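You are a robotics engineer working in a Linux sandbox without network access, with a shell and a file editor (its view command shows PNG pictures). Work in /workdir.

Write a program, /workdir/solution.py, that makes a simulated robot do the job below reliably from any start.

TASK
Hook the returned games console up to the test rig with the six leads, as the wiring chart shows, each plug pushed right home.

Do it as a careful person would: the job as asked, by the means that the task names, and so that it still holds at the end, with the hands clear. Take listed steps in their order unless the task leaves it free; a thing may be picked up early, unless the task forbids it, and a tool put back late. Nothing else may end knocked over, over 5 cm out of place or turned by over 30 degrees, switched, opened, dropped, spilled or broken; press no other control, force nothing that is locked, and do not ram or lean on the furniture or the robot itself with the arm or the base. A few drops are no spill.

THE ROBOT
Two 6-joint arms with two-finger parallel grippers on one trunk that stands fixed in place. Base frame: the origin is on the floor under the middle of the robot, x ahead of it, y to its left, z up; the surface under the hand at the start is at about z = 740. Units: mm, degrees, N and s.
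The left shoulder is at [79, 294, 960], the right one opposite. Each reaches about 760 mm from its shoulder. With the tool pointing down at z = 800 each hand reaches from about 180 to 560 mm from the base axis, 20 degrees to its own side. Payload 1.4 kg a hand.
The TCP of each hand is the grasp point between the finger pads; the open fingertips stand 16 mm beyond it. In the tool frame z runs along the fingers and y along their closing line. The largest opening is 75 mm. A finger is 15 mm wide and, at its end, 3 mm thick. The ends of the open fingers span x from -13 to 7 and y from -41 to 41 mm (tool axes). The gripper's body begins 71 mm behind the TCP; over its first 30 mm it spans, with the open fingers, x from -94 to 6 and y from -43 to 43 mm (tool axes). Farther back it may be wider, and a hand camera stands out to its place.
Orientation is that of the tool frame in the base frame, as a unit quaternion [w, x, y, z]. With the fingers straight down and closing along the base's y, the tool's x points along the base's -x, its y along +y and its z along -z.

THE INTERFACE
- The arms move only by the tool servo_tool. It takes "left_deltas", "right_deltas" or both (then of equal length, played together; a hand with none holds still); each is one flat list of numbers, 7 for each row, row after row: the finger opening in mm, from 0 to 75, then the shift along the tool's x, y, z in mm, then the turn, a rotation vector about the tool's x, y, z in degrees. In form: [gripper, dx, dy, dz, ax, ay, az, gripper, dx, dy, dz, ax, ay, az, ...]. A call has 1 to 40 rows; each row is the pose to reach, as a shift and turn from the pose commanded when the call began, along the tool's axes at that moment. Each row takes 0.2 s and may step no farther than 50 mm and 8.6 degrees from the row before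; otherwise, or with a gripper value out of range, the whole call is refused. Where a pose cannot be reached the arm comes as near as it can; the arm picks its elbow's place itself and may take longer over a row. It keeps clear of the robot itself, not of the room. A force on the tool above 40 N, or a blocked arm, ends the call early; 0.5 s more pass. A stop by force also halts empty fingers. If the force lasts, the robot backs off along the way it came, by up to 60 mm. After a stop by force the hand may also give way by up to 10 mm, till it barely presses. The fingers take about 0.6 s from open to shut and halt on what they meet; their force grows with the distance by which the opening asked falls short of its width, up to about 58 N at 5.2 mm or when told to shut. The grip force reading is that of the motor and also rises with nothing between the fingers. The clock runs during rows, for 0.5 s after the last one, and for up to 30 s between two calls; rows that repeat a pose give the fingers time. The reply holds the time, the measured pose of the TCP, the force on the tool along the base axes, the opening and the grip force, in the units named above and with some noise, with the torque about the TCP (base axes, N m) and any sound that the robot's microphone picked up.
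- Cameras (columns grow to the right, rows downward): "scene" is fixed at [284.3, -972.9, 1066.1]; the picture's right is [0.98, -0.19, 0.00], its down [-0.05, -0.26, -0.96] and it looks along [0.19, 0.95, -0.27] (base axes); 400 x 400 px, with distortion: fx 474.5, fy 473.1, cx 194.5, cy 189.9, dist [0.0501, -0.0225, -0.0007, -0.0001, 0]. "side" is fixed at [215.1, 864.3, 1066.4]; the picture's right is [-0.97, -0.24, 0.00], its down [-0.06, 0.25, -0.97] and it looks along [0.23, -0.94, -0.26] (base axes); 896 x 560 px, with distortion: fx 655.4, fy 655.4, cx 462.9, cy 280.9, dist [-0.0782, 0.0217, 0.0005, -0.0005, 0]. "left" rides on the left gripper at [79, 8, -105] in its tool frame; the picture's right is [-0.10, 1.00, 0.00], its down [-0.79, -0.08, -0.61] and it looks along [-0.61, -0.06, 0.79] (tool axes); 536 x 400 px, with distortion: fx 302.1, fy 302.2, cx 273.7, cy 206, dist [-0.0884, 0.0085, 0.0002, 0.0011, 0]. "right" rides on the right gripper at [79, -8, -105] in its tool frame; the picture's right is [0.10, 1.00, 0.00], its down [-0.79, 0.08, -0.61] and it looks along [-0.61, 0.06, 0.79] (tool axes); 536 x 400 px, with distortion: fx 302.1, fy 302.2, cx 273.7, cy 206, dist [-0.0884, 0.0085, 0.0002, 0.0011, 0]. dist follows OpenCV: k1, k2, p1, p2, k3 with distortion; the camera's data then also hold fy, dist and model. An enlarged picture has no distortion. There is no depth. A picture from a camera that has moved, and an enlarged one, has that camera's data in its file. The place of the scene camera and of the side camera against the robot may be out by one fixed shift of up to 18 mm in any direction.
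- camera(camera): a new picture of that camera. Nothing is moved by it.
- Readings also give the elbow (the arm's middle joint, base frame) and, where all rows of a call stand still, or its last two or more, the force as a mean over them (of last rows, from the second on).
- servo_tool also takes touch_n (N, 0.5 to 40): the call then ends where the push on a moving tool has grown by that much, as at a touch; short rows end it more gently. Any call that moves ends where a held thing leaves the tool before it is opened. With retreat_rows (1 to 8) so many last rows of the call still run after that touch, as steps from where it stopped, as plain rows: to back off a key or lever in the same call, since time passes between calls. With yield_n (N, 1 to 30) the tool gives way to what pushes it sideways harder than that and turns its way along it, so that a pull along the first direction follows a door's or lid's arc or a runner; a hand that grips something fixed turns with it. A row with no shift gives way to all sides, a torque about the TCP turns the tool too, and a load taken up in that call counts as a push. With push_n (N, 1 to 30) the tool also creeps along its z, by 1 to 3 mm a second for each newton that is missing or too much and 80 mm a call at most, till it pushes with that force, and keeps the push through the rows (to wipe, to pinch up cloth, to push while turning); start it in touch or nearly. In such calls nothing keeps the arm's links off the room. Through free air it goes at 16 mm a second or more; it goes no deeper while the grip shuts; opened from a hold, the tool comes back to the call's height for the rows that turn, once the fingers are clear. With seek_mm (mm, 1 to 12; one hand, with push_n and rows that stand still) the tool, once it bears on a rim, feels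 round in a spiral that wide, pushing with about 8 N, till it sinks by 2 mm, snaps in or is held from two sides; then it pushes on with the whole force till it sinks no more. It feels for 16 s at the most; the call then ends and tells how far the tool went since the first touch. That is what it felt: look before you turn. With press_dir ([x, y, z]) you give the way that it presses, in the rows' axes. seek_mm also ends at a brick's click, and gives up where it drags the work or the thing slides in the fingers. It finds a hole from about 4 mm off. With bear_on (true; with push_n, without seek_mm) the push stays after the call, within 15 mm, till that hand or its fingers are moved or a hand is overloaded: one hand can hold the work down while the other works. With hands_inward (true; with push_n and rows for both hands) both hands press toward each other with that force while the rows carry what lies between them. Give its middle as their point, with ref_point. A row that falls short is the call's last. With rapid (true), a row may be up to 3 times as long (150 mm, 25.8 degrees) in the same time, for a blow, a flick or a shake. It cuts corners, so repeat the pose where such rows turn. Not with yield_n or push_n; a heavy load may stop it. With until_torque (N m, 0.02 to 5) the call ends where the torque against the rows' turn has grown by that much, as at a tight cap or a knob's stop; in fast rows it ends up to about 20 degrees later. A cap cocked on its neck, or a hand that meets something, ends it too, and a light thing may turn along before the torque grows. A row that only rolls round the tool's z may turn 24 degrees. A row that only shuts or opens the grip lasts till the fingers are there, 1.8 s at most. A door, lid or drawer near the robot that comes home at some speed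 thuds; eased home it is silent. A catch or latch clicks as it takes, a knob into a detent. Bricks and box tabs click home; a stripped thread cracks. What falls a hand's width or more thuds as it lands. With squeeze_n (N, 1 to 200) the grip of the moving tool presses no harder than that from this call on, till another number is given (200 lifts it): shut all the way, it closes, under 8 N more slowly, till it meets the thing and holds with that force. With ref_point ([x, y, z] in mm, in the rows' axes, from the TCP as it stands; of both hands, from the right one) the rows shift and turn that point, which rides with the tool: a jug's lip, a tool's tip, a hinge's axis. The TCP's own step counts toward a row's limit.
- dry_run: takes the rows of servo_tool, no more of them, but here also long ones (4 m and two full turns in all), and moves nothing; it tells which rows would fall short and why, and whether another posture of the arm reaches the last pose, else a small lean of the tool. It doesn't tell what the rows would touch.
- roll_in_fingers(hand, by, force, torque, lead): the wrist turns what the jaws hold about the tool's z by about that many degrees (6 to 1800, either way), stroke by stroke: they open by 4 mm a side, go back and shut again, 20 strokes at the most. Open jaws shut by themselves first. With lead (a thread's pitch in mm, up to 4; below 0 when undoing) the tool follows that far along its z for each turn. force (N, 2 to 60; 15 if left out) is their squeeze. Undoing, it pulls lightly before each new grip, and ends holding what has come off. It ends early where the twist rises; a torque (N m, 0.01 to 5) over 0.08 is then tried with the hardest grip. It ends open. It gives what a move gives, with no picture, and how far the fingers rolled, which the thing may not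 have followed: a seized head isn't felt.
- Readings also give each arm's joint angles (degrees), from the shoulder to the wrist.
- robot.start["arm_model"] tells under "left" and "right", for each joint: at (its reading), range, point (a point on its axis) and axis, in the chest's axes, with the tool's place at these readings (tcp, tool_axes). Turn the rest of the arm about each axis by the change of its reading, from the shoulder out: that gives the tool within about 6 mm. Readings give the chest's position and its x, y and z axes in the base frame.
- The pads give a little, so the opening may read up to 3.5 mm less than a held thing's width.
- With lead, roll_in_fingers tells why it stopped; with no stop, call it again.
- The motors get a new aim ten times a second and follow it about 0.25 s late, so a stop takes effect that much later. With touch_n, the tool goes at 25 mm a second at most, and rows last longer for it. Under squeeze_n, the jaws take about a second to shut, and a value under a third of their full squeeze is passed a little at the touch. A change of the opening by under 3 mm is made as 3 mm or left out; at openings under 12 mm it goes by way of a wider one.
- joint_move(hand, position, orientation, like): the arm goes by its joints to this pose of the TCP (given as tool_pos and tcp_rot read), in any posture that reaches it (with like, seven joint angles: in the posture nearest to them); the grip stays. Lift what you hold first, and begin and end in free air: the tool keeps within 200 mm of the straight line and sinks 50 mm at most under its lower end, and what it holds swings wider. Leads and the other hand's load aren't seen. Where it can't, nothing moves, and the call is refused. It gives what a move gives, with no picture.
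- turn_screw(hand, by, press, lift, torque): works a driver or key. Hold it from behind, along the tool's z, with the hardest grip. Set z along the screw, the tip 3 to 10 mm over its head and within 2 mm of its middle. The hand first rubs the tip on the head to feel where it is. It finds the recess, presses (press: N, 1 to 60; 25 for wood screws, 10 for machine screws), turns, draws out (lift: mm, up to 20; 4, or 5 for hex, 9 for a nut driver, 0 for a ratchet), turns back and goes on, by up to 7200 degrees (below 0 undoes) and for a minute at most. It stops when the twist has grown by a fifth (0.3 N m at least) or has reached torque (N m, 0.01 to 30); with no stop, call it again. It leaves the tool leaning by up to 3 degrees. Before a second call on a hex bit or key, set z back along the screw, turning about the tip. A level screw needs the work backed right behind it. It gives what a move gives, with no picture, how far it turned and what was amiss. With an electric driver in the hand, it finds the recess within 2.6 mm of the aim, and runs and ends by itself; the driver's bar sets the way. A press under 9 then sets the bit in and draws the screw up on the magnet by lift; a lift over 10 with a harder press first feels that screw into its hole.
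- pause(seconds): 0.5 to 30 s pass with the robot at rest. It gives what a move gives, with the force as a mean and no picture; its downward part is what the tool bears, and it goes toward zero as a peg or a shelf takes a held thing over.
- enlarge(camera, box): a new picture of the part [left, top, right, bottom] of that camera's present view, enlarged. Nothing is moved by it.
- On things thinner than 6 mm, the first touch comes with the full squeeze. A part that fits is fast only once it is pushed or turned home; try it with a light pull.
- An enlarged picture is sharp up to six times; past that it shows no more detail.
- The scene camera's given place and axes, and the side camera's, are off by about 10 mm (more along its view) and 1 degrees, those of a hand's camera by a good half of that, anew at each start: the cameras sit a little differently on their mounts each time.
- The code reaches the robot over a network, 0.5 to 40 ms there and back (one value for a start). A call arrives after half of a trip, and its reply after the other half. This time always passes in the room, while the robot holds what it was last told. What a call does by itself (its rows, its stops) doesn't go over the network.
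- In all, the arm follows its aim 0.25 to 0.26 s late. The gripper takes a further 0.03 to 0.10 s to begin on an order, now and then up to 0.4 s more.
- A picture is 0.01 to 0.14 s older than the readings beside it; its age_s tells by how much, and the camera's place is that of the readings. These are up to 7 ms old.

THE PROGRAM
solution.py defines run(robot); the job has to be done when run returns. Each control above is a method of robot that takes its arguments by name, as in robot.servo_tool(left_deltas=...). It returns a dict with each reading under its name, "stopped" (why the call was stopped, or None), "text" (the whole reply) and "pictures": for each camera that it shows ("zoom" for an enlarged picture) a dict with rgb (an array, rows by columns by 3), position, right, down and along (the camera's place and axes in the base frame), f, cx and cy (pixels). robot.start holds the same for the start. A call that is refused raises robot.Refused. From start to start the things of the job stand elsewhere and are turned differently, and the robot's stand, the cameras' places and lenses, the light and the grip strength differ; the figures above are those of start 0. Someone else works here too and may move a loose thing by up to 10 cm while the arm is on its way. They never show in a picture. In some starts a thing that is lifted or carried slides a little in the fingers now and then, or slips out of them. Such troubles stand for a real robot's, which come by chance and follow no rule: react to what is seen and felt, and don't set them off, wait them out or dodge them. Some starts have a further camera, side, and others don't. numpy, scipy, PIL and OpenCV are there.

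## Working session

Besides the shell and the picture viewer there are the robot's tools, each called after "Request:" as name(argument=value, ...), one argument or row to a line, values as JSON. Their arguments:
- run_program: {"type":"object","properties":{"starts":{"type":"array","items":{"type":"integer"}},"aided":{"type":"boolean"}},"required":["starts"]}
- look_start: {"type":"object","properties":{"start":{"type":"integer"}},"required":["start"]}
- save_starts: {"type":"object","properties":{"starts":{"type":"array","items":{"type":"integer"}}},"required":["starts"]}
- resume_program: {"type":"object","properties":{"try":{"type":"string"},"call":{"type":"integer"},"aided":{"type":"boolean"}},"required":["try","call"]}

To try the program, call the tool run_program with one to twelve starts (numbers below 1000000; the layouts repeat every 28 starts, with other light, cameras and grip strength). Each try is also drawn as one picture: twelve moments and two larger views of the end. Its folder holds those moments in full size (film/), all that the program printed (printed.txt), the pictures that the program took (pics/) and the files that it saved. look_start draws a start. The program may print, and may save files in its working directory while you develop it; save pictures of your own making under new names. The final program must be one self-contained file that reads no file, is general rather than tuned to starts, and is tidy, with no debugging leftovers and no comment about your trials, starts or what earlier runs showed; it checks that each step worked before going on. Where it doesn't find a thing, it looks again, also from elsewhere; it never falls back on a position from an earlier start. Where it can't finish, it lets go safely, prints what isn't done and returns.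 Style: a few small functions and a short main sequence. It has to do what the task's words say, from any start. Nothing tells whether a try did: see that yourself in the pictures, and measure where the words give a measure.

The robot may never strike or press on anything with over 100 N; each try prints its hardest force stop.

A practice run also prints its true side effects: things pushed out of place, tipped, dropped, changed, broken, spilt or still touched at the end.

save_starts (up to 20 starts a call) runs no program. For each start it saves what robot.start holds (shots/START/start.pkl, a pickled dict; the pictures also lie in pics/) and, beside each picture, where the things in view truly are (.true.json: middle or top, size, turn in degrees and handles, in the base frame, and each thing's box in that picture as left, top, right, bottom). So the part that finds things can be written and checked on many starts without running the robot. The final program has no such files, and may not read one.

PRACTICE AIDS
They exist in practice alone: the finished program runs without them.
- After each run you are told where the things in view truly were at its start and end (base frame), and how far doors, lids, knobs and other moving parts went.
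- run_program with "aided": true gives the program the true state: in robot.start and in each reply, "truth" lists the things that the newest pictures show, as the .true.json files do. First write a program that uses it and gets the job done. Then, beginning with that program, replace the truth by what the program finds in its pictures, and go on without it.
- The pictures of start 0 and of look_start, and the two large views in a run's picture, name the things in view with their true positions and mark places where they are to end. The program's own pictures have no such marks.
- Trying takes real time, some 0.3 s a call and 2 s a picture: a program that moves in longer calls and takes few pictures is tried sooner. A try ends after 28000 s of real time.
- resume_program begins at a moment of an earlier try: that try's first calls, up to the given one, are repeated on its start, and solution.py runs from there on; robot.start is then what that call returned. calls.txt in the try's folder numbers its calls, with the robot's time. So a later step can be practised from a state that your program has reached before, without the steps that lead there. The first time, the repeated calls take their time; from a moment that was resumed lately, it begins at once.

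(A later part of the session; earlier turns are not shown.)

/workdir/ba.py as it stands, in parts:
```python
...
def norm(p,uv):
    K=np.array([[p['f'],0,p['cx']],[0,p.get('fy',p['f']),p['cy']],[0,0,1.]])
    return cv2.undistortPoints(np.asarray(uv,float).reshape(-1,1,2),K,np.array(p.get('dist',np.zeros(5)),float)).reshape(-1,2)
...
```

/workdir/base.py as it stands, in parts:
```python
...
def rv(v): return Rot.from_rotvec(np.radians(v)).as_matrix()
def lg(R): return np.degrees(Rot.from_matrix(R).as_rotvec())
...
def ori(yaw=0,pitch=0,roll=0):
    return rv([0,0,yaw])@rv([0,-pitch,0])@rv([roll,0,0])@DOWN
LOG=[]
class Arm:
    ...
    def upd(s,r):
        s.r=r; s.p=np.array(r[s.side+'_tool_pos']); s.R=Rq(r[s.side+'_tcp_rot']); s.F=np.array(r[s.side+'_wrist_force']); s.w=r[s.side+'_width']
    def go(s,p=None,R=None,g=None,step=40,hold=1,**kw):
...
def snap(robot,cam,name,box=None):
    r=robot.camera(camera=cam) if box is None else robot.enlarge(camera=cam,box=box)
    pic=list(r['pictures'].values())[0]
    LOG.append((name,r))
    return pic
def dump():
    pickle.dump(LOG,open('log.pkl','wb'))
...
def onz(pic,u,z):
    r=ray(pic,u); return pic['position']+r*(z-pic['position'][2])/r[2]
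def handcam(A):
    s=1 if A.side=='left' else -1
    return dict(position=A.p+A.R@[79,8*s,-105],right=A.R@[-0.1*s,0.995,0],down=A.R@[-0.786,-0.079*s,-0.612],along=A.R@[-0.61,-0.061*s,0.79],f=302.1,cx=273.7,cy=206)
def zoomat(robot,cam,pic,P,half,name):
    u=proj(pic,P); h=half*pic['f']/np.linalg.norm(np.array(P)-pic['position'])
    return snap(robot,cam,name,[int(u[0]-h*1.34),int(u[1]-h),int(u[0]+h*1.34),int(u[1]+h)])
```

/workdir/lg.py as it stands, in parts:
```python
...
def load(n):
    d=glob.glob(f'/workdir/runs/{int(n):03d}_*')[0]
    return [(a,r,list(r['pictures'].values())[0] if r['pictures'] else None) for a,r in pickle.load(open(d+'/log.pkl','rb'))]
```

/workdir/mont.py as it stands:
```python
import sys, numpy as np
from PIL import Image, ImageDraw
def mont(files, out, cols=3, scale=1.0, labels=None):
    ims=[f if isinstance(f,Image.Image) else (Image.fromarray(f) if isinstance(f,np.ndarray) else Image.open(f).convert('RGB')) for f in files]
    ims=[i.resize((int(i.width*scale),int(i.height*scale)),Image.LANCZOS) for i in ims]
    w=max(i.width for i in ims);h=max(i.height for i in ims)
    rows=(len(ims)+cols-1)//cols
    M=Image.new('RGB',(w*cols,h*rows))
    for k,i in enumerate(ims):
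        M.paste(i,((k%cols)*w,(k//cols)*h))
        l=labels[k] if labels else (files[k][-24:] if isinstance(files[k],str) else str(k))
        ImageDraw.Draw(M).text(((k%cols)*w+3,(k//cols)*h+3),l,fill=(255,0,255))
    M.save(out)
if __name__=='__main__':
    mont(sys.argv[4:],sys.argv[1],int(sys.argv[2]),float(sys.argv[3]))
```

```bash
cd /workdir; awk 'NR<100 && (NR%2==0)' runs/005*/printed.txt | cut -c1-80
```

```text
[[  1.    2.7  -1.1   5.   -0.2  -0.8  -0.    0.2   0.9  -0.5   2.6]
 [  3.    2.3  -0.9   4.9  -0.2  -0.8  -0.   -0.3  -0.2   0.3   4.1]
 [  5.   -0.1  -0.9   4.4  -0.2  -0.1  -0.2  -1.9  -0.9  -0.5   5.5]
 [  7.   -1.   -0.9   4.2  -0.2   0.   -0.2  -3.5   0.6   0.1   6.9]
 [  9.   -2.9  -0.9   4.2  -0.1   0.5  -0.1   0.1   1.2  -2.5   8.4]
 [ 11.   -4.   -0.1   4.4  -0.1   0.9  -0.1   0.3  -0.7  -2.4   9.8]
 [ 11.   -3.7   0.1   4.8  -0.1   0.9  -0.   -1.7  -0.5  -2.2  11.2]
 [  9.   -3.7  -0.3   4.9  -0.1   0.9  -0.1   0.   -0.2  -1.1  12.6]
 [  7.   -2.8  -0.5   4.6  -0.1   0.8  -0.1  -0.3  -0.3   0.8  14.1]
 [  5.   -1.4   0.    5.   -0.1   0.4  -0.   -1.1  -0.3   0.5  15.5]
 [  3.   -0.1  -0.7   5.4  -0.2   0.   -0.2   0.2   0.    1.   16.9]
 [  1.    1.7  -0.6   5.3  -0.2  -0.4  -0.2  -0.3  -0.5   1.5  18.4]
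 [ -1.    1.8  -1.1   5.   -0.2  -0.5  -0.2  -0.4  -0.4   2.4  19.8]
 [ -3.    2.5  -0.4   3.2  -0.2  -0.5  -0.   -0.9   0.4   2.   21.2]
 [ -5.    3.2  -0.3   1.7  -0.2  -0.7  -0.    4.1  -0.5   1.3  22.6]
 [ -7.    3.5  -1.   -0.4  -0.2  -0.7  -0.   -0.1  -0.5   1.   24.1]
 [ -9.    3.4  -0.8  -3.   -0.2  -0.7  -0.    0.4  -0.3   1.3  25.5]
 [-11.    3.5  -0.4  -4.5  -0.2  -0.7  -0.    0.6   0.2   1.1  26.9]
 [-11.    3.6  -0.8  -5.5  -0.2  -0.7  -0.   -0.1   0.    0.8  28.3]
 [ -9.    3.6  -0.8  -5.4  -0.2  -0.5  -0.    0.7  -0.7   0.3  29.8]
 [ -7.    3.2  -1.1  -5.3  -0.2  -0.5  -0.2   2.6  -0.8  -0.5  31.2]
 [ -5.    1.8  -0.9  -5.5  -0.2  -0.2  -0.2   0.3   0.2  -1.1  32.6]
 [ -3.    0.6  -0.3  -6.1  -0.1   0.   -0.    1.   -1.2  -2.1  34. ]
 [ -1.   -0.5  -0.1  -6.1  -0.1   0.4  -0.    2.   -0.4  -2.1  35.5]
1
 [  2.   -1.    0.4  -5.8  -0.1   0.5  -0.    1.6  -0.6  -2.1  37.6]
 [  4.   -0.6   2.4  -4.9   0.    0.4   0.    2.6  -0.8  -2.   39. ]
 [  6.   -0.4   4.3  -4.7   0.1   0.4   0.    1.2  -1.   -1.2  40.5]
 [  8.   -0.2   6.6  -4.8   0.2   0.4   0.2   1.6  -0.7  -1.7  41.9]
 [ 10.   -0.2   8.5  -4.8   0.2   0.4   0.3   0.8  -0.6   0.   43.3]
 [ 12.    0.   11.3  -4.5   0.3   0.4   0.3   1.6   0.2  -1.2  44.8]
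 [ 10.   -0.1  10.6  -4.6   0.3   0.4   0.3   2.    0.6  -1.5  46.2]
 [  8.   -0.1  10.1  -4.5   0.3   0.4   0.2   1.7   0.   -0.8  47.6]
 [  6.   -0.3   8.9  -4.6   0.3   0.4   0.2   0.5   0.1  -1.1  49. ]
 [  4.   -0.3   7.4  -4.5   0.2   0.4   0.    0.3   0.2  -1.1  50.5]
 [  2.   -0.4   5.5  -4.1   0.2   0.4   0.    1.7   0.9  -1.7  51.9]
 [  0.   -0.5   1.3  -4.4   0.    0.4  -0.2   1.6   0.5  -0.9  53.3]
 [ -2.   -0.6  -1.1  -4.   -0.1   0.4  -0.2   1.3   0.1  -1.6  54.7]
 [ -4.   -0.8  -2.3  -4.2  -0.1   0.4  -0.2   0.1   1.3  -1.7  56.2]
 [ -6.   -1.   -4.3  -4.   -0.2   0.4  -0.3   1.6   1.   -1.2  57.6]
 [ -8.   -0.9  -6.4  -4.1  -0.2   0.3  -0.3   0.8   0.9  -1.4  59. ]
 [-10.   -1.2  -8.8  -4.1  -0.2   0.4  -0.3  -1.7   1.   -1.   60.5]
 [-12.   -1.4 -10.5  -4.   -0.2   0.3  -0.3  -0.1   0.8  -0.7  61.9]
 [-10.   -1.3 -10.   -4.   -0.2   0.3  -0.2  -0.7   0.4  -0.7  63.3]
 [ -8.   -1.1  -9.   -3.9  -0.2   0.3  -0.    1.3  -0.3  -0.9  64.7]
 [ -6.   -1.   -8.2  -3.8  -0.2   0.3  -0.    0.3  -0.5  -1.1  66.2]
 [ -4.   -1.   -6.2  -3.8  -0.1   0.4   0.1   0.3   0.   -1.9  67.6]
 [ -2.   -0.9  -3.2  -3.7  -0.    0.4   0.2   1.7  -0.3  -0.8  69. ]
 [  0.   -0.5  -1.2  -3.7  -0.    0.4   0.2   1.8   0.5  -0.9  70.4]]
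```

```bash
cd /workdir; cat >> base.py <<'EOF'
def settle(A,p,R,n=5,tol=0.7,**kw):
    p=np.array(p,float); q=A.quiet; A.quiet=True
    for i in range(n):
        e=p-A.p
        if np.linalg.norm(e)<tol: break
        A.go(A.cp+e,R@A.R.T@A.cR,hold=0,**kw)
    A.quiet=q
    print('settled',A.p,'err',A.p-p,lg(A.R@R.T),i)
def blob(pic,colour,rad,near):
    x=pic['rgb'].astype(float)+8; r,g,b=x[...,0],x[...,1],x[...,2]
    m={'red':(r>1.8*g),'green':(g>1.5*r),'blue':(b>1.3*r),'yellow':(r>2*b)&(g>1.7*b)}[colour].astype(np.uint8)
    k=int(rad*pic['f']/np.linalg.norm(near-pic['position']))*2+1
    m=cv2.morphologyEx(m,cv2.MORPH_OPEN,cv2.getStructuringElement(cv2.MORPH_ELLIPSE,(k,k)))
    n,l,st,c=cv2.connectedComponentsWithStats(m); i=1+st[1:,4].argmax()
    return onz(pic,c[i],near[2])
def tr(r,name):
    print([(t['centre'],t['yaw'],t['tilt']) for t in r.get('truth',[]) if t['name']==name])
EOF
cat > e4.py <<'EOF'
def run(robot):
    L=Arm(robot,'left'); side=robot.start['pictures']['side']
    P=np.array([499,419,746.]); R=ori(89,25)
    L.go(P+[0,0,70],R,g=36)
    snap(robot,'left','a')
    P=blob(zoomat(robot,'left',handcam(L),P,45,'z'),'red',4,P); print(P)
    L.go(P+[0,0,35],R); settle(L,P+[0,0,35],R)
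    snap(robot,'left','a')
    zoomat(robot,'side',side,P,45,'side')
    L.go(L.cp+[0,0,-35],touch_n=5,hold=0); tr(L.r,'red plug')
    zoomat(robot,'side',side,P,45,'side')
    snap(robot,'left','a')
    dump()
EOF
cat base.py e4.py > solution.py; cat > sh.py <<'EOF'
import sys,os,glob
from mont import mont
d=sorted(glob.glob('runs/*'))[-1] if sys.argv[1]=='last' else glob.glob(f'runs/{int(sys.argv[1]):03d}_*')[0]
fs=[f for f in sorted(glob.glob(d+'/pics/*.png')) if '/000_' not in f]
if len(sys.argv)>4: fs=eval('fs['+sys.argv[4]+']') if ':' in sys.argv[4] else [f for f in fs if int(os.path.basename(f).split('_')[0]) in eval(sys.argv[4]+',')]
from PIL import Image
ims=[Image.open(f).convert('RGB') for f in fs]; ims=[i.resize((536,int(i.height*536/i.width))) for i in ims]
mont(ims,'tmp/a.png',int(sys.argv[2]),float(sys.argv[3]),[os.path.basename(f) for f in fs])
EOF
```

```text
(no output)
```

Request:
run_program(
  starts=[0],
  aided=true,
)

```text
start 0: the program ran to its end; ended at 9 s after 14 calls; force stops 0; side effects: none; picture: runs/006_start0/film.png
truly, at the start (base frame, mm): black lead middle [297.0, 97.0, 742.0]; black plug middle [279.0, 305.0, 746.0], turned 5.0 degrees; black plug middle [314.0, -110.0, 746.0], turned -175.0 degrees; red lead middle [497.0, 212.0, 742.0]; red plug middle [499.0, 419.0, 746.0], turned -1.0 degrees; red plug middle [495.0, 4.0, 746.0], turned 179.0 degrees; green lead middle [389.0, 202.0, 743.0]; green plug middle [384.0, 370.0, 746.0], turned 1.0 degrees; green plug middle [393.0, 34.0, 746.0], turned -179.0 degrees; white lead middle [349.0, -189.0, 742.0]; white plug middle [354.0, -26.0, 745.0], turned 1.0 degrees; white plug middle [327.0, -351.0, 745.0], turned 169.0 degrees; blue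 lead middle [467.0, -307.0, 742.0]; blue plug middle [451.0, -99.0, 745.0], turned 4.0 degrees; blue plug middle [483.0, -515.0, 745.0], turned -176.0 degrees; yellow lead middle [384.0, -291.0, 742.0]
truly, at the end (base frame, mm): black lead middle [297.0, 97.0, 742.0]; black plug middle [279.0, 305.0, 746.0], turned 5.0 degrees; black plug middle [314.0, -110.0, 746.0], turned -175.0 degrees; red lead middle [497.0, 212.0, 742.0]; red plug middle [499.0, 419.0, 746.0], turned -1.0 degrees; red plug middle [495.0, 4.0, 746.0], turned 179.0 degrees; green lead middle [389.0, 202.0, 743.0]; green plug middle [384.0, 370.0, 746.0], turned 1.0 degrees; green plug middle [393.0, 34.0, 746.0], turned -179.0 degrees; white lead middle [349.0, -189.0, 742.0]; white plug middle [354.0, -26.0, 745.0], turned 1.0 degrees; white plug middle [327.0, -351.0, 745.0], turned 169.0 degrees; blue lead middle [467.0, -307.0, 742.0]; blue plug middle [451.0, -99.0, 745.0], turned 4.0 degrees; blue plug middle [483.0, -515.0, 745.0], turned -176.0 degrees; yellow lead middle [384.0, -291.0, 742.0]
left t 3.1 cmd [499. 419. 816.] err [-1.4 -3.9  4. ] rot [-0.3 -0.1 -0.7] F [-3.2 -0.3  0.1] w 36.1 None []
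[495.8 424.2 746. ]
left t 4.1 cmd [495.8 424.2 781. ] err [ 3.8 -2.8  8.6] rot [-0.1 -1.2 -0. ] F [1.2 0.  1.8] w 36.1 None []
settled [493.2 424.1 779.3] err [-2.6 -0.1 -1.7] [-0.   0.7  0.1] 4
left t 9.4 cmd [494.1 427.1 744. ] err [ 1.9 -3.  20.9] rot [-0.5 -0.3 -0.3] F [0.3 0.2 0.2] w 36.1 stopped in row 1 (left hand): the force on the tool changed by as much as was asked; the commanded pose now lies on the row's line, as far along as the tool got []
[([499.0, 419.0, 746.0], -1.0, 90), ([495.0, 4.0, 746.0], 179.0, 90)]
```

```bash
cd /workdir; python3 sh.py last 3 1
```

```text
(no output)
```

View /workdir/tmp/a.png

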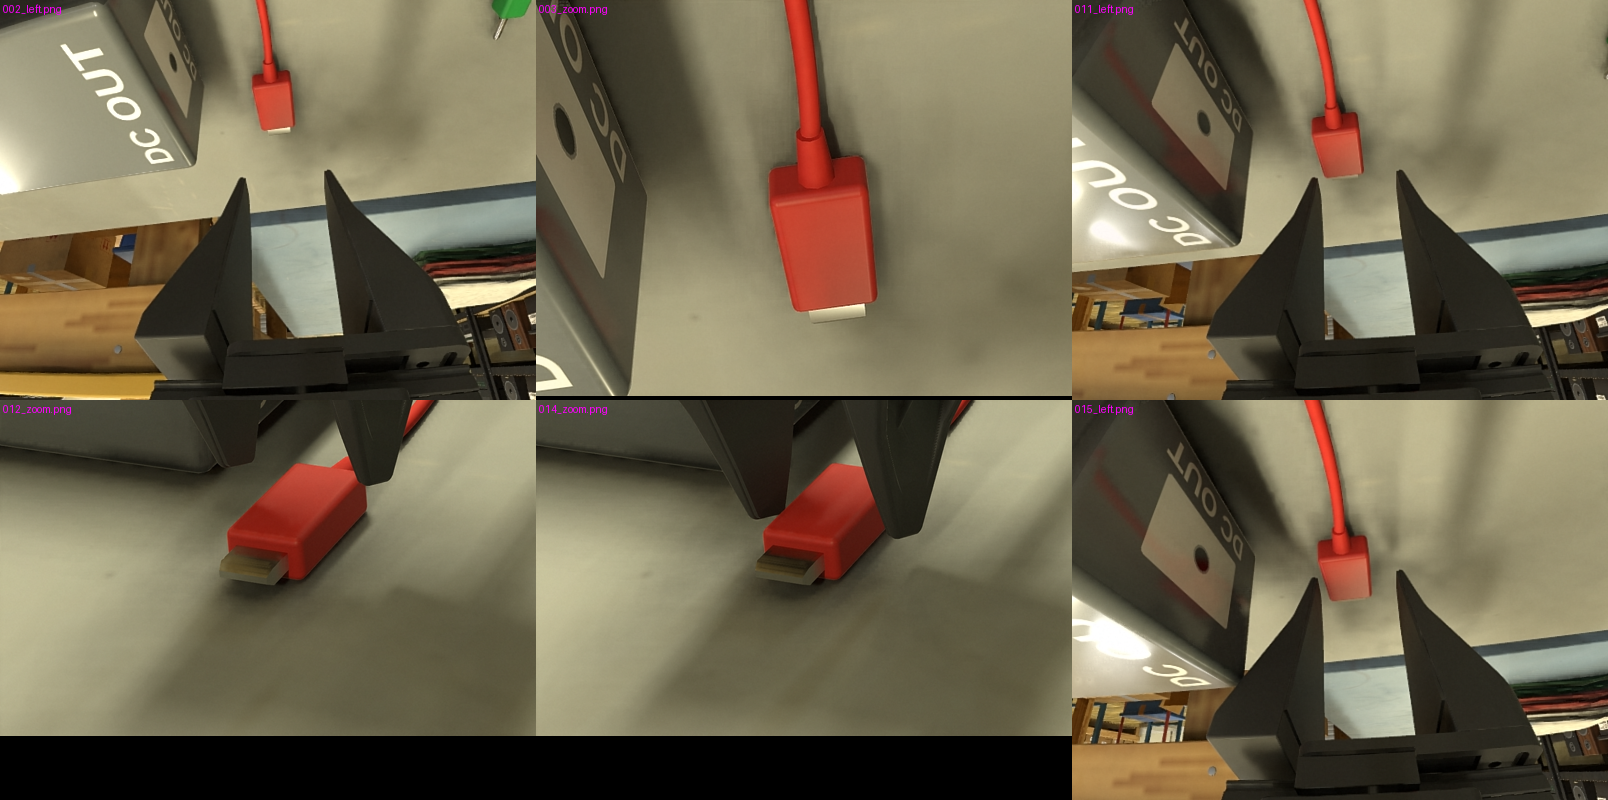

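```bash
cd /workdir; cat >> base.py <<'EOF'
JJ=[0,1,3,4,5,6]
class Kin:
    def __init__(s,start,side):
        m=start['arm_model'][side]; c=np.array([0,0,960.])
        s.q0=np.array(m['at'])[JJ]; s.pt=np.array(m['point'])[JJ]+c; s.ax=np.array(m['axis'])[JJ]; s.ax/=np.linalg.norm(s.ax,axis=1)[:,None]
        s.tcp=np.array(m['tcp'])+c; s.R0=Rot.from_matrix(np.array(m['tool_axes']).T).as_matrix(); s.rng=np.array(m['range'])[JJ]
    def fk(s,q):
        R=np.eye(3); t=np.zeros(3); A=[];P=[]
        for a,p,d in zip(s.ax,s.pt,q-s.q0):
            A.append(R@a); P.append(R@p+t); M=rv(a*d); t=t+R@(p-M@p); R=R@M
        p=R@s.tcp+t; A=np.array(A)
        return p,R@s.R0,np.vstack([np.radians(np.cross(A,p-np.array(P))).T,A.T])
    def ik(s,p,R,q=None):
        q=s.q0.copy() if q is None else q.copy()
        for i in range(40):
            a,B,J=s.fk(q); d=np.linalg.solve(J,np.r_[p-a,lg(R@B.T)]); q+=d*min(1,15/(abs(d).max()+1e-9))
            if abs(d).max()<1e-4: break
        return q
def quat(R):
    x,y,z,w=Rot.from_matrix(R).as_quat(); return [float(w),float(x),float(y),float(z)]
def sync(A,p,R):
    r=A.robot.joint_move(hand=A.side,position=[float(x) for x in p],orientation=quat(R)); A.cp=np.array(p,float); A.cR=R; A.upd(r); return r
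EOF
cat > e5.py <<'EOF'
def run(robot):
    D=[]
    rng=np.random.default_rng(0)
    for side,sg in (('left',1),('right',-1)):
        A=Arm(robot,side); A.quiet=True; K=Kin(robot.start,side)
        for c,R in (([480,sg*380,830],ori(0,25)),([480,sg*20,830],ori(0,25)),([330,sg*100,830],ori(-sg*90,25))):
            print(sync(A,c,R)['stopped'],A.p-c)
            q0=K.ik(np.array(c,float),R); q=q0
            for i in range(22):
                q=q0+rng.uniform(-2,2,6) if i%2==0 else q+rng.uniform(-.6,.6,6)
                p,B,J=K.fk(q); A.go(p,B,hold=i%3)
                D.append((side,q,K.ik(A.p,A.R,q),A.r,J,i%3))
        sync(A,[350,sg*350,900],ori())
    pickle.dump(D,open('D.pkl','wb'))
EOF
cat base.py e5.py > solution.py
```

```text
(no output)
```

Request:
run_program(
  starts=[1,2],
)

```text
start 1: the program ran to its end; ended at 135 s after 140 calls; force stops 0; side effects: none; picture: runs/007_start1/film.png
truly, at the start (base frame, mm): black lead middle [390.0, 245.0, 742.0]; black plug middle [398.0, 453.0, 746.0], turned -3.0 degrees; black plug middle [380.0, 36.0, 746.0], turned -180.0 degrees; red lead middle [493.0, 202.0, 742.0]; red plug middle [500.0, 409.0, 746.0], turned -2.0 degrees; red plug middle [487.0, -6.0, 746.0], turned 178.0 degrees; green lead middle [392.0, 174.0, 744.0]; green plug middle [358.0, 338.0, 746.0], turned 10.0 degrees; green plug middle [429.0, 11.0, 746.0], turned -168.0 degrees; white lead middle [352.0, -210.0, 742.0]; white plug middle [345.0, -47.0, 745.0], turned 3.0 degrees; white plug middle [359.0, -374.0, 745.0], turned -177.0 degrees; blue lead middle [482.0, -342.0, 742.0]; blue plug middle [471.0, -134.0, 745.0], turned 3.0 degrees; blue plug middle [494.0, -550.0, 745.0], turned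 -177.0 degrees; yellow lead middle [395.0, -248.0, 742.0]
truly, at the end (base frame, mm): black lead middle [390.0, 245.0, 742.0]; black plug middle [398.0, 453.0, 746.0], turned -3.0 degrees; black plug middle [380.0, 36.0, 746.0], turned -180.0 degrees; red lead middle [493.0, 202.0, 742.0]; red plug middle [500.0, 409.0, 746.0], turned -2.0 degrees; red plug middle [487.0, -6.0, 746.0], turned 178.0 degrees; green lead middle [392.0, 174.0, 744.0]; green plug middle [358.0, 338.0, 746.0], turned 10.0 degrees; green plug middle [429.0, 11.0, 746.0], turned -168.0 degrees; white lead middle [352.0, -210.0, 742.0]; white plug middle [345.0, -47.0, 745.0], turned 3.0 degrees; white plug middle [359.0, -374.0, 745.0], turned -177.0 degrees; blue lead middle [482.0, -342.0, 742.0]; blue plug middle [471.0, -134.0, 745.0], turned 3.0 degrees; blue plug middle [494.0, -550.0, 745.0], turned -177.0 degrees; yellow lead middle [395.0, -248.0, 742.0]
None [4.7 0.2 8.3]
None [-1.5 -2.7  4.1]
None [-0.4 -0.2 -2.1]
None [ 3.7 -4.1  8.2]
None [-2.8  3.4  2. ]
None [ 0.   0.4 -2.1]

start 2: the program ran to its end; ended at 132 s after 140 calls; force stops 0; side effects: none; picture: runs/007_start2/film.png
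truly, at the start (base frame, mm): black lead middle [381.0, 168.0, 742.0]; black plug middle [348.0, 375.0, 746.0], turned 9.0 degrees; black plug middle [413.0, -38.0, 746.0], turned -171.0 degrees; red lead middle [488.0, 165.0, 742.0]; red plug middle [495.0, 373.0, 746.0], turned -2.0 degrees; red plug middle [480.0, -42.0, 746.0], turned 178.0 degrees; green lead middle [336.0, 98.0, 743.0]; green plug middle [323.0, 265.0, 746.0], turned 6.0 degrees; green plug middle [334.0, -70.0, 746.0], turned 176.0 degrees; white lead middle [445.0, -338.0, 742.0]; white plug middle [445.0, -174.0, 745.0], turned 0.0 degrees; white plug middle [445.0, -501.0, 745.0], turned -180.0 degrees; blue lead middle [495.0, -358.0, 742.0]; blue plug middle [486.0, -150.0, 745.0], turned 3.0 degrees; blue plug middle [505.0, -567.0, 745.0], turned -177.0 degrees; yellow lead middle [354.0, -326.0, 742.0]
truly, at the end (base frame, mm): black lead middle [381.0, 168.0, 742.0]; black plug middle [348.0, 375.0, 746.0], turned 9.0 degrees; black plug middle [413.0, -38.0, 746.0], turned -171.0 degrees; red lead middle [488.0, 165.0, 742.0]; red plug middle [495.0, 373.0, 746.0], turned -2.0 degrees; red plug middle [480.0, -42.0, 746.0], turned 178.0 degrees; green lead middle [336.0, 98.0, 743.0]; green plug middle [323.0, 265.0, 746.0], turned 6.0 degrees; green plug middle [334.0, -70.0, 746.0], turned 176.0 degrees; white lead middle [445.0, -338.0, 742.0]; white plug middle [445.0, -174.0, 745.0], turned 0.0 degrees; white plug middle [445.0, -501.0, 745.0], turned -180.0 degrees; blue lead middle [495.0, -358.0, 742.0]; blue plug middle [486.0, -150.0, 745.0], turned 3.0 degrees; blue plug middle [505.0, -567.0, 745.0], turned -177.0 degrees; yellow lead middle [354.0, -326.0,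 742.0]
None [4.6 1.5 9.1]
None [-2.9 -3.4  2.7]
None [-0.9 -0.5 -3.2]
None [ 5.2 -2.2  9.4]
None [-2.7  3.3  3.4]
None [-0.3  0.3 -2.6]
```

```bash
cd /workdir; cat > a5.py <<'EOF'
import pickle,glob,numpy as np
np.set_printoptions(precision=2,suppress=True,linewidth=170)
for f in sorted(glob.glob('runs/*/D.pkl')):
  D=pickle.load(open(f,'rb'))
  for side in ('left','right'):
    d=[x for x in D if x[0]==side]
    qc=np.array([x[1] for x in d]); q=np.array([x[2] for x in d]); qr=np.array([x[3][side+'_joint angles'] for x in d])[:,[0,1,3,4,5,6]]
    tau=np.array([x[4][:3].T@x[3][side+'_wrist_force']/np.radians(1)/1000+x[4][3:].T@x[3][side+'_wrist_torque'] for x in d])
    e=qc-q; print(f,side,'ik-read',(q-qr).mean(0),(q-qr).std(0))
    print(' k',np.array([np.polyfit(np.radians(e[:,j]),tau[:,j],1)[0] for j in range(6)]),np.array([np.corrcoef(e[:,j],tau[:,j])[0,1] for j in range(6)]))
    for b in range(3):
        s=slice(b*22,b*22+22); dq=np.diff(q[s],axis=0); ee=e[s][1:]
        up=np.where(dq>.25,ee,np.nan); dn=np.where(dq<-.25,ee,np.nan)
        print(' up',np.nanmean(up,0),'dn',np.nanmean(dn,0),'sd',(np.nanstd(up,0)+np.nanstd(dn,0))/2)
print(np.c_[qc-qc[0],q-qc[0]][:22][:,[1,7,2,8,3,9]].T)
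EOF
python3 a5.py
```

```text
runs/007_start1/D.pkl left ik-read [ 0.01 -0.01  0.01  0.    0.    0.01] [0.03 0.05 0.08 0.09 0.05 0.05]
 k [-35.75  -6.73 -50.84   2.54  -5.24  -4.58] [-0.49 -0.16 -0.52  0.03 -0.22 -0.29]
 up [0.17 0.75 0.06 0.44 0.33 0.19] dn [-0.29 -0.82 -0.41 -0.3  -0.25 -0.33] sd [0.08 0.14 0.27 0.51 0.12 0.16]
 up [0.22 0.94 0.02 0.11 0.3  0.2 ] dn [-0.21 -0.53 -0.44 -0.19 -0.41 -0.31] sd [0.1  0.27 0.6  0.35 0.08 0.11]
 up [0.2  0.67 0.42 0.24 0.37 0.27] dn [-0.27 -0.57 -0.53 -0.29 -0.48 -0.36] sd [0.11 0.09 0.15 0.24 0.17 0.16]
runs/007_start1/D.pkl right ik-read [-0.   -0.02  0.03 -0.01  0.    0.  ] [0.04 0.05 0.08 0.09 0.06 0.06]
 k [-33.85 -14.01 -39.01  -8.    -5.49  -2.79] [-0.52 -0.39 -0.5  -0.13 -0.29 -0.27]
 up [0.23 0.64 0.3  0.35 0.31 0.37] dn [-0.2  -1.03 -0.44 -0.59 -0.31 -0.41] sd [0.06 0.08 0.4  0.36 0.19 0.08]
 up [0.27 0.9  0.42 0.3  0.35 0.55] dn [-0.21 -0.9  -0.34 -0.3  -0.25 -0.38] sd [0.11 0.22 0.3  0.26 0.13 0.15]
 up [0.11 0.76 0.42 0.29 0.19 0.34] dn [-0.31 -0.73 -0.49 -0.18 -0.56 -0.57] sd [0.14 0.12 0.29 0.21 0.1  0.2 ]
runs/007_start2/D.pkl left ik-read [-0.    0.01 -0.02  0.03 -0.   -0.  ] [0.04 0.05 0.07 0.08 0.05 0.05]
 k [-22.53  -9.77 -46.51  16.68  -4.89  -4.42] [-0.46 -0.21 -0.43  0.19 -0.28 -0.27]
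 up [0.34 0.99 0.09 0.4  0.37 0.18] dn [-0.32 -0.41 -0.93 -0.45 -0.36 -0.24] sd [0.09 0.17 0.14 0.33 0.11 0.16]
 up [0.47 0.97 0.15 0.48 0.41 0.24] dn [-0.17 -0.93 -0.61 -0.15 -0.36 -0.16] sd [0.17 0.15 0.28 0.31 0.12 0.2 ]
 up [0.19 0.48 0.31 0.31 0.3  0.07] dn [-0.21 -0.69 -0.67 -0.23 -0.33 -0.41] sd [0.25 0.16 0.27 0.26 0.06 0.27]
runs/007_start2/D.pkl right ik-read [ 0.01 -0.    0.02 -0.01  0.01  0.01] [0.04 0.05 0.08 0.08 0.06 0.07]
 k [-27.24 -21.26 -46.17  -0.68  -6.15  -4.72] [-0.54 -0.42 -0.48 -0.01 -0.31 -0.37]
 up [ 0.35  0.71 -0.14  0.29  0.4   0.34] dn [-0.37 -0.84 -0.45 -0.49 -0.34 -0.27] sd [0.19 0.17 0.2  0.25 0.15 0.09]
 up [0.24 0.63 0.05 0.09 0.44 0.3 ] dn [-0.24 -0.68 -0.37 -0.25 -0.18 -0.4 ] sd [0.15 0.07 0.57 0.44 0.14 0.09]
 up [0.17 0.38 0.44 0.34 0.32 0.16] dn [-0.49 -0.85 -0.56 -0.15 -0.52 -0.56] sd [0.14 0.21 0.24 0.17 0.16 0.15]
[[ 0.   -0.59  2.    2.4   0.56  0.87  2.    2.23  3.02  3.43  1.2   1.37  2.92  3.24  1.96  1.83  2.1   2.51  1.59  1.6   2.75  2.16]
 [ 0.75  0.34  0.85  1.59  1.45  1.54  1.49  1.8   2.55  2.78  1.96  1.91  2.07  2.53  2.34  2.37  2.37  2.35  2.25  2.31  2.34  2.27]
 [ 0.   -0.21  2.13  2.46  1.41  0.94  1.23  1.46  0.24  0.46 -1.04 -0.7  -0.84 -0.45  0.41  0.56  0.74  0.24 -0.97 -0.57  0.3   0.22]
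 [ 0.07 -0.21  2.24  2.34  1.53  1.18  1.43  1.23  0.8   0.89 -0.22 -0.35 -0.35 -0.46  0.53  0.5   0.51  0.58  0.   -0.16 -0.05  0.03]
 [ 0.    0.59  1.28  1.75 -0.91 -0.76  0.49  0.13  0.32  0.16  1.92  2.05 -1.29 -1.41 -0.17 -0.06 -0.06  0.39  2.3   2.48 -0.85 -0.54]
 [ 0.29  0.64  0.7   1.26  0.01 -0.43 -0.56 -0.08  0.04 -0.08  1.69  1.82 -0.58 -1.27 -0.88 -0.15 -0.05 -0.14  1.92  2.2  -0.51 -0.63]]
```

```bash
cd /workdir; cat > e4.py <<'EOF'
def run(robot):
    L=Arm(robot,'left'); side=robot.start['pictures']['side']
    P=np.array([499,419,746.]); R=ori(89,25)
    sync(L,P+[0,0,90],R)
    L.go(P+[0,0,50],R,g=36)
    P=blob(zoomat(robot,'left',handcam(L),P,45,'z'),'red',4,P); print(P)
    P=P+[0,-7,0]
    L.go(P+[0,0,25],R); settle(L,P+[0,0,25],R,n=3)
    for i in range(7):
        L.go(L.cp+[0,0,-3],hold=0); print('   ',L.p)
    zoomat(robot,'side',side,P,45,'side')
    L.go(g=0,hold=4); tr(L.r,'red plug')
    zoomat(robot,'side',side,P,45,'side')
    L.go(L.cp+[-10,0,50],step=15); tr(L.r,'red plug')
    zoomat(robot,'left',handcam(L),L.p,35,'z')
    L.go([450,270,790],ori(0,25),step=15); tr(L.r,'red plug')
    L.go([480,267,782],ori(0,25),step=15); tr(L.r,'red plug')
    snap(robot,'left','a')
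    zoomat(robot,'left',handcam(L),L.p+[10,0,-10],35,'z')
    zoomat(robot,'side',side,L.p+[20,0,0],60,'side'); tr(LOG[-1][1],'red plug')
    print(L.cp)
    dump()
EOF
cat base.py e4.py > solution.py
```

```text
(no output)
```

Request:
run_program(
  starts=[0],
  aided=true,
)

```text
start 0: the program ran to its end; ended at 18 s after 24 calls; force stops 0; side effects: rig red lead a is still touched; picture: runs/008_start0/film.png
truly, at the start (base frame, mm): black lead middle [297.0, 97.0, 742.0]; black plug middle [279.0, 305.0, 746.0], turned 5.0 degrees; black plug middle [314.0, -110.0, 746.0], turned -175.0 degrees; red lead middle [497.0, 212.0, 742.0]; red plug middle [499.0, 419.0, 746.0], turned -1.0 degrees; red plug middle [495.0, 4.0, 746.0], turned 179.0 degrees; green lead middle [389.0, 202.0, 743.0]; green plug middle [384.0, 370.0, 746.0], turned 1.0 degrees; green plug middle [393.0, 34.0, 746.0], turned -179.0 degrees; white lead middle [349.0, -189.0, 742.0]; white plug middle [354.0, -26.0, 745.0], turned 1.0 degrees; white plug middle [327.0, -351.0, 745.0], turned 169.0 degrees; blue lead middle [467.0, -307.0, 742.0]; blue plug middle [451.0, -99.0, 745.0], turned 4.0 degrees; blue plug middle [483.0, -515.0, 745.0], turned -176.0 degrees; yellow lead middle [384.0, -291.0, 742.0]
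truly, at the end (base frame, mm): black lead middle [297.0, 97.0, 742.0]; black plug middle [279.0, 305.0, 746.0], turned 5.0 degrees; black plug middle [314.0, -110.0, 746.0], turned -175.0 degrees; red lead middle [419.0, 138.0, 750.0]; red plug middle [486.0, 272.0, 770.0], turned -89.0 degrees; red plug middle [502.0, -35.0, 746.0], turned -147.0 degrees; green lead middle [388.0, 202.0, 743.0]; green plug middle [384.0, 370.0, 746.0], turned 1.0 degrees; green plug middle [393.0, 34.0, 746.0], turned -179.0 degrees; white lead middle [349.0, -189.0, 742.0]; white plug middle [354.0, -26.0, 745.0], turned 1.0 degrees; white plug middle [327.0, -351.0, 745.0], turned 169.0 degrees; blue lead middle [467.0, -307.0, 742.0]; blue plug middle [451.0, -99.0, 745.0], turned 4.0 degrees; blue plug middle [483.0, -515.0, 745.0], turned -176.0 degrees; yellow lead middle [384.0, -291.0, 742.0]
left t 2.0 cmd [499. 419. 796.] err [2.7 1.4 6.3] rot [-0.3 -0.9 -0. ] F [0.1 0.7 0.8] w 36.1 None []
[495.8 420.1 746. ]
left t 3.0 cmd [495.8 413.1 771. ] err [1.4 0.4 6.2] rot [-0.4 -0.5 -0.1] F [-0.7  1.4  1.9] w 36.1 None []
settled [495.8 413.6 768.8] err [-0.   0.5 -2.2] [0.2 0.1 0.2] 2
left t 5.8 cmd [491.5 412.  762.8] err [4.3 1.6 5.7] rot [ 0.1 -0.8  0.1] F [-1.2 -0.2  1.8] w 36.1 None []
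    [495.8 413.6 768.5]
left t 6.5 cmd [491.5 412.  759.8] err [4.3 1.6 7.2] rot [ 0.1 -0.8  0.1] F [0.1 0.9 1.1] w 36.1 None []
    [495.8 413.6 767. ]
left t 7.2 cmd [491.5 412.  756.8] err [3.6 0.6 6.9] rot [ 0.1 -0.7  0. ] F [0.8 0.  1.7] w 36.1 None []
    [495.1 412.6 763.7]
left t 8.0 cmd [491.5 412.  753.8] err [3.  1.1 7.5] rot [ 0.1 -0.6  0.1] F [0.3 0.2 2.1] w 36.1 None []
    [494.5 413.1 761.3]
left t 8.7 cmd [491.5 412.  750.8] err [2.8 1.1 9.4] rot [ 0.1 -0.6  0.1] F [-1.4  0.2  1.8] w 35.8 None []
    [494.3 413.1 760.2]
left t 9.4 cmd [491.5 412.  747.8] err [ 2.5  1.6 12. ] rot [-0.  -0.6  0.1] F [-1.6 -0.3  4. ] w 35.8 None []
    [494.  413.6 759.8]
left t 10.1 cmd [491.5 412.  744.8] err [ 2.7  1.2 14.1] rot [-0.1 -0.6  0. ] F [-1.9 -0.4  4.8] w 35.8 None []
    [494.2 413.2 758.9]
left t 11.8 cmd [491.5 412.  744.8] err [ 5.   1.2 14.2] rot [ 0.2 -1.2  0. ] F [-0.5  0.2  5.8] w 20.2 None []
[([496.0, 420.0, 746.0], 0.0, 90), ([495.0, 5.0, 746.0], 179.0, 90)]
left t 13.4 cmd [481.5 412.  794.8] err [ 0.6 -0.4 -5.8] rot [-0.   0.   0.1] F [ 2.7 -0.5 -1.6] w 20.2 None []
[([481.0, 417.0, 775.0], 0.0, 90), ([495.0, 4.0, 746.0], 179.0, 90)]
left t 16.5 cmd [450. 270. 790.] err [-1.5  2.9 -4.6] rot [0.  0.9 0.9] F [ 2.5 -0.3 -0.7] w 20.2 None []
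[([455.0, 275.0, 771.0], -88.0, 89), ([502.0, -35.0, 746.0], -151.0, 90)]
left t 17.8 cmd [480. 267. 782.] err [-1.3  2.8  1.9] rot [-0.1 -0.4  0.8] F [-3.6  0.3  0.9] w 20.2 None []
[([486.0, 272.0, 770.0], -89.0, 90), ([502.0, -35.0, 746.0], -147.0, 90)]
[([486.0, 272.0, 770.0], -89.0, 90), ([502.0, -35.0, 746.0], -147.0, 90)]
[480. 267. 782.]
```

```bash
cd /workdir; python3 sh.py last 3 1 1:; tail -3 runs/008*/calls.txt
```

```text
22 17.8 s camera
23 17.8 s enlarge
24 17.8 s enlarge
```

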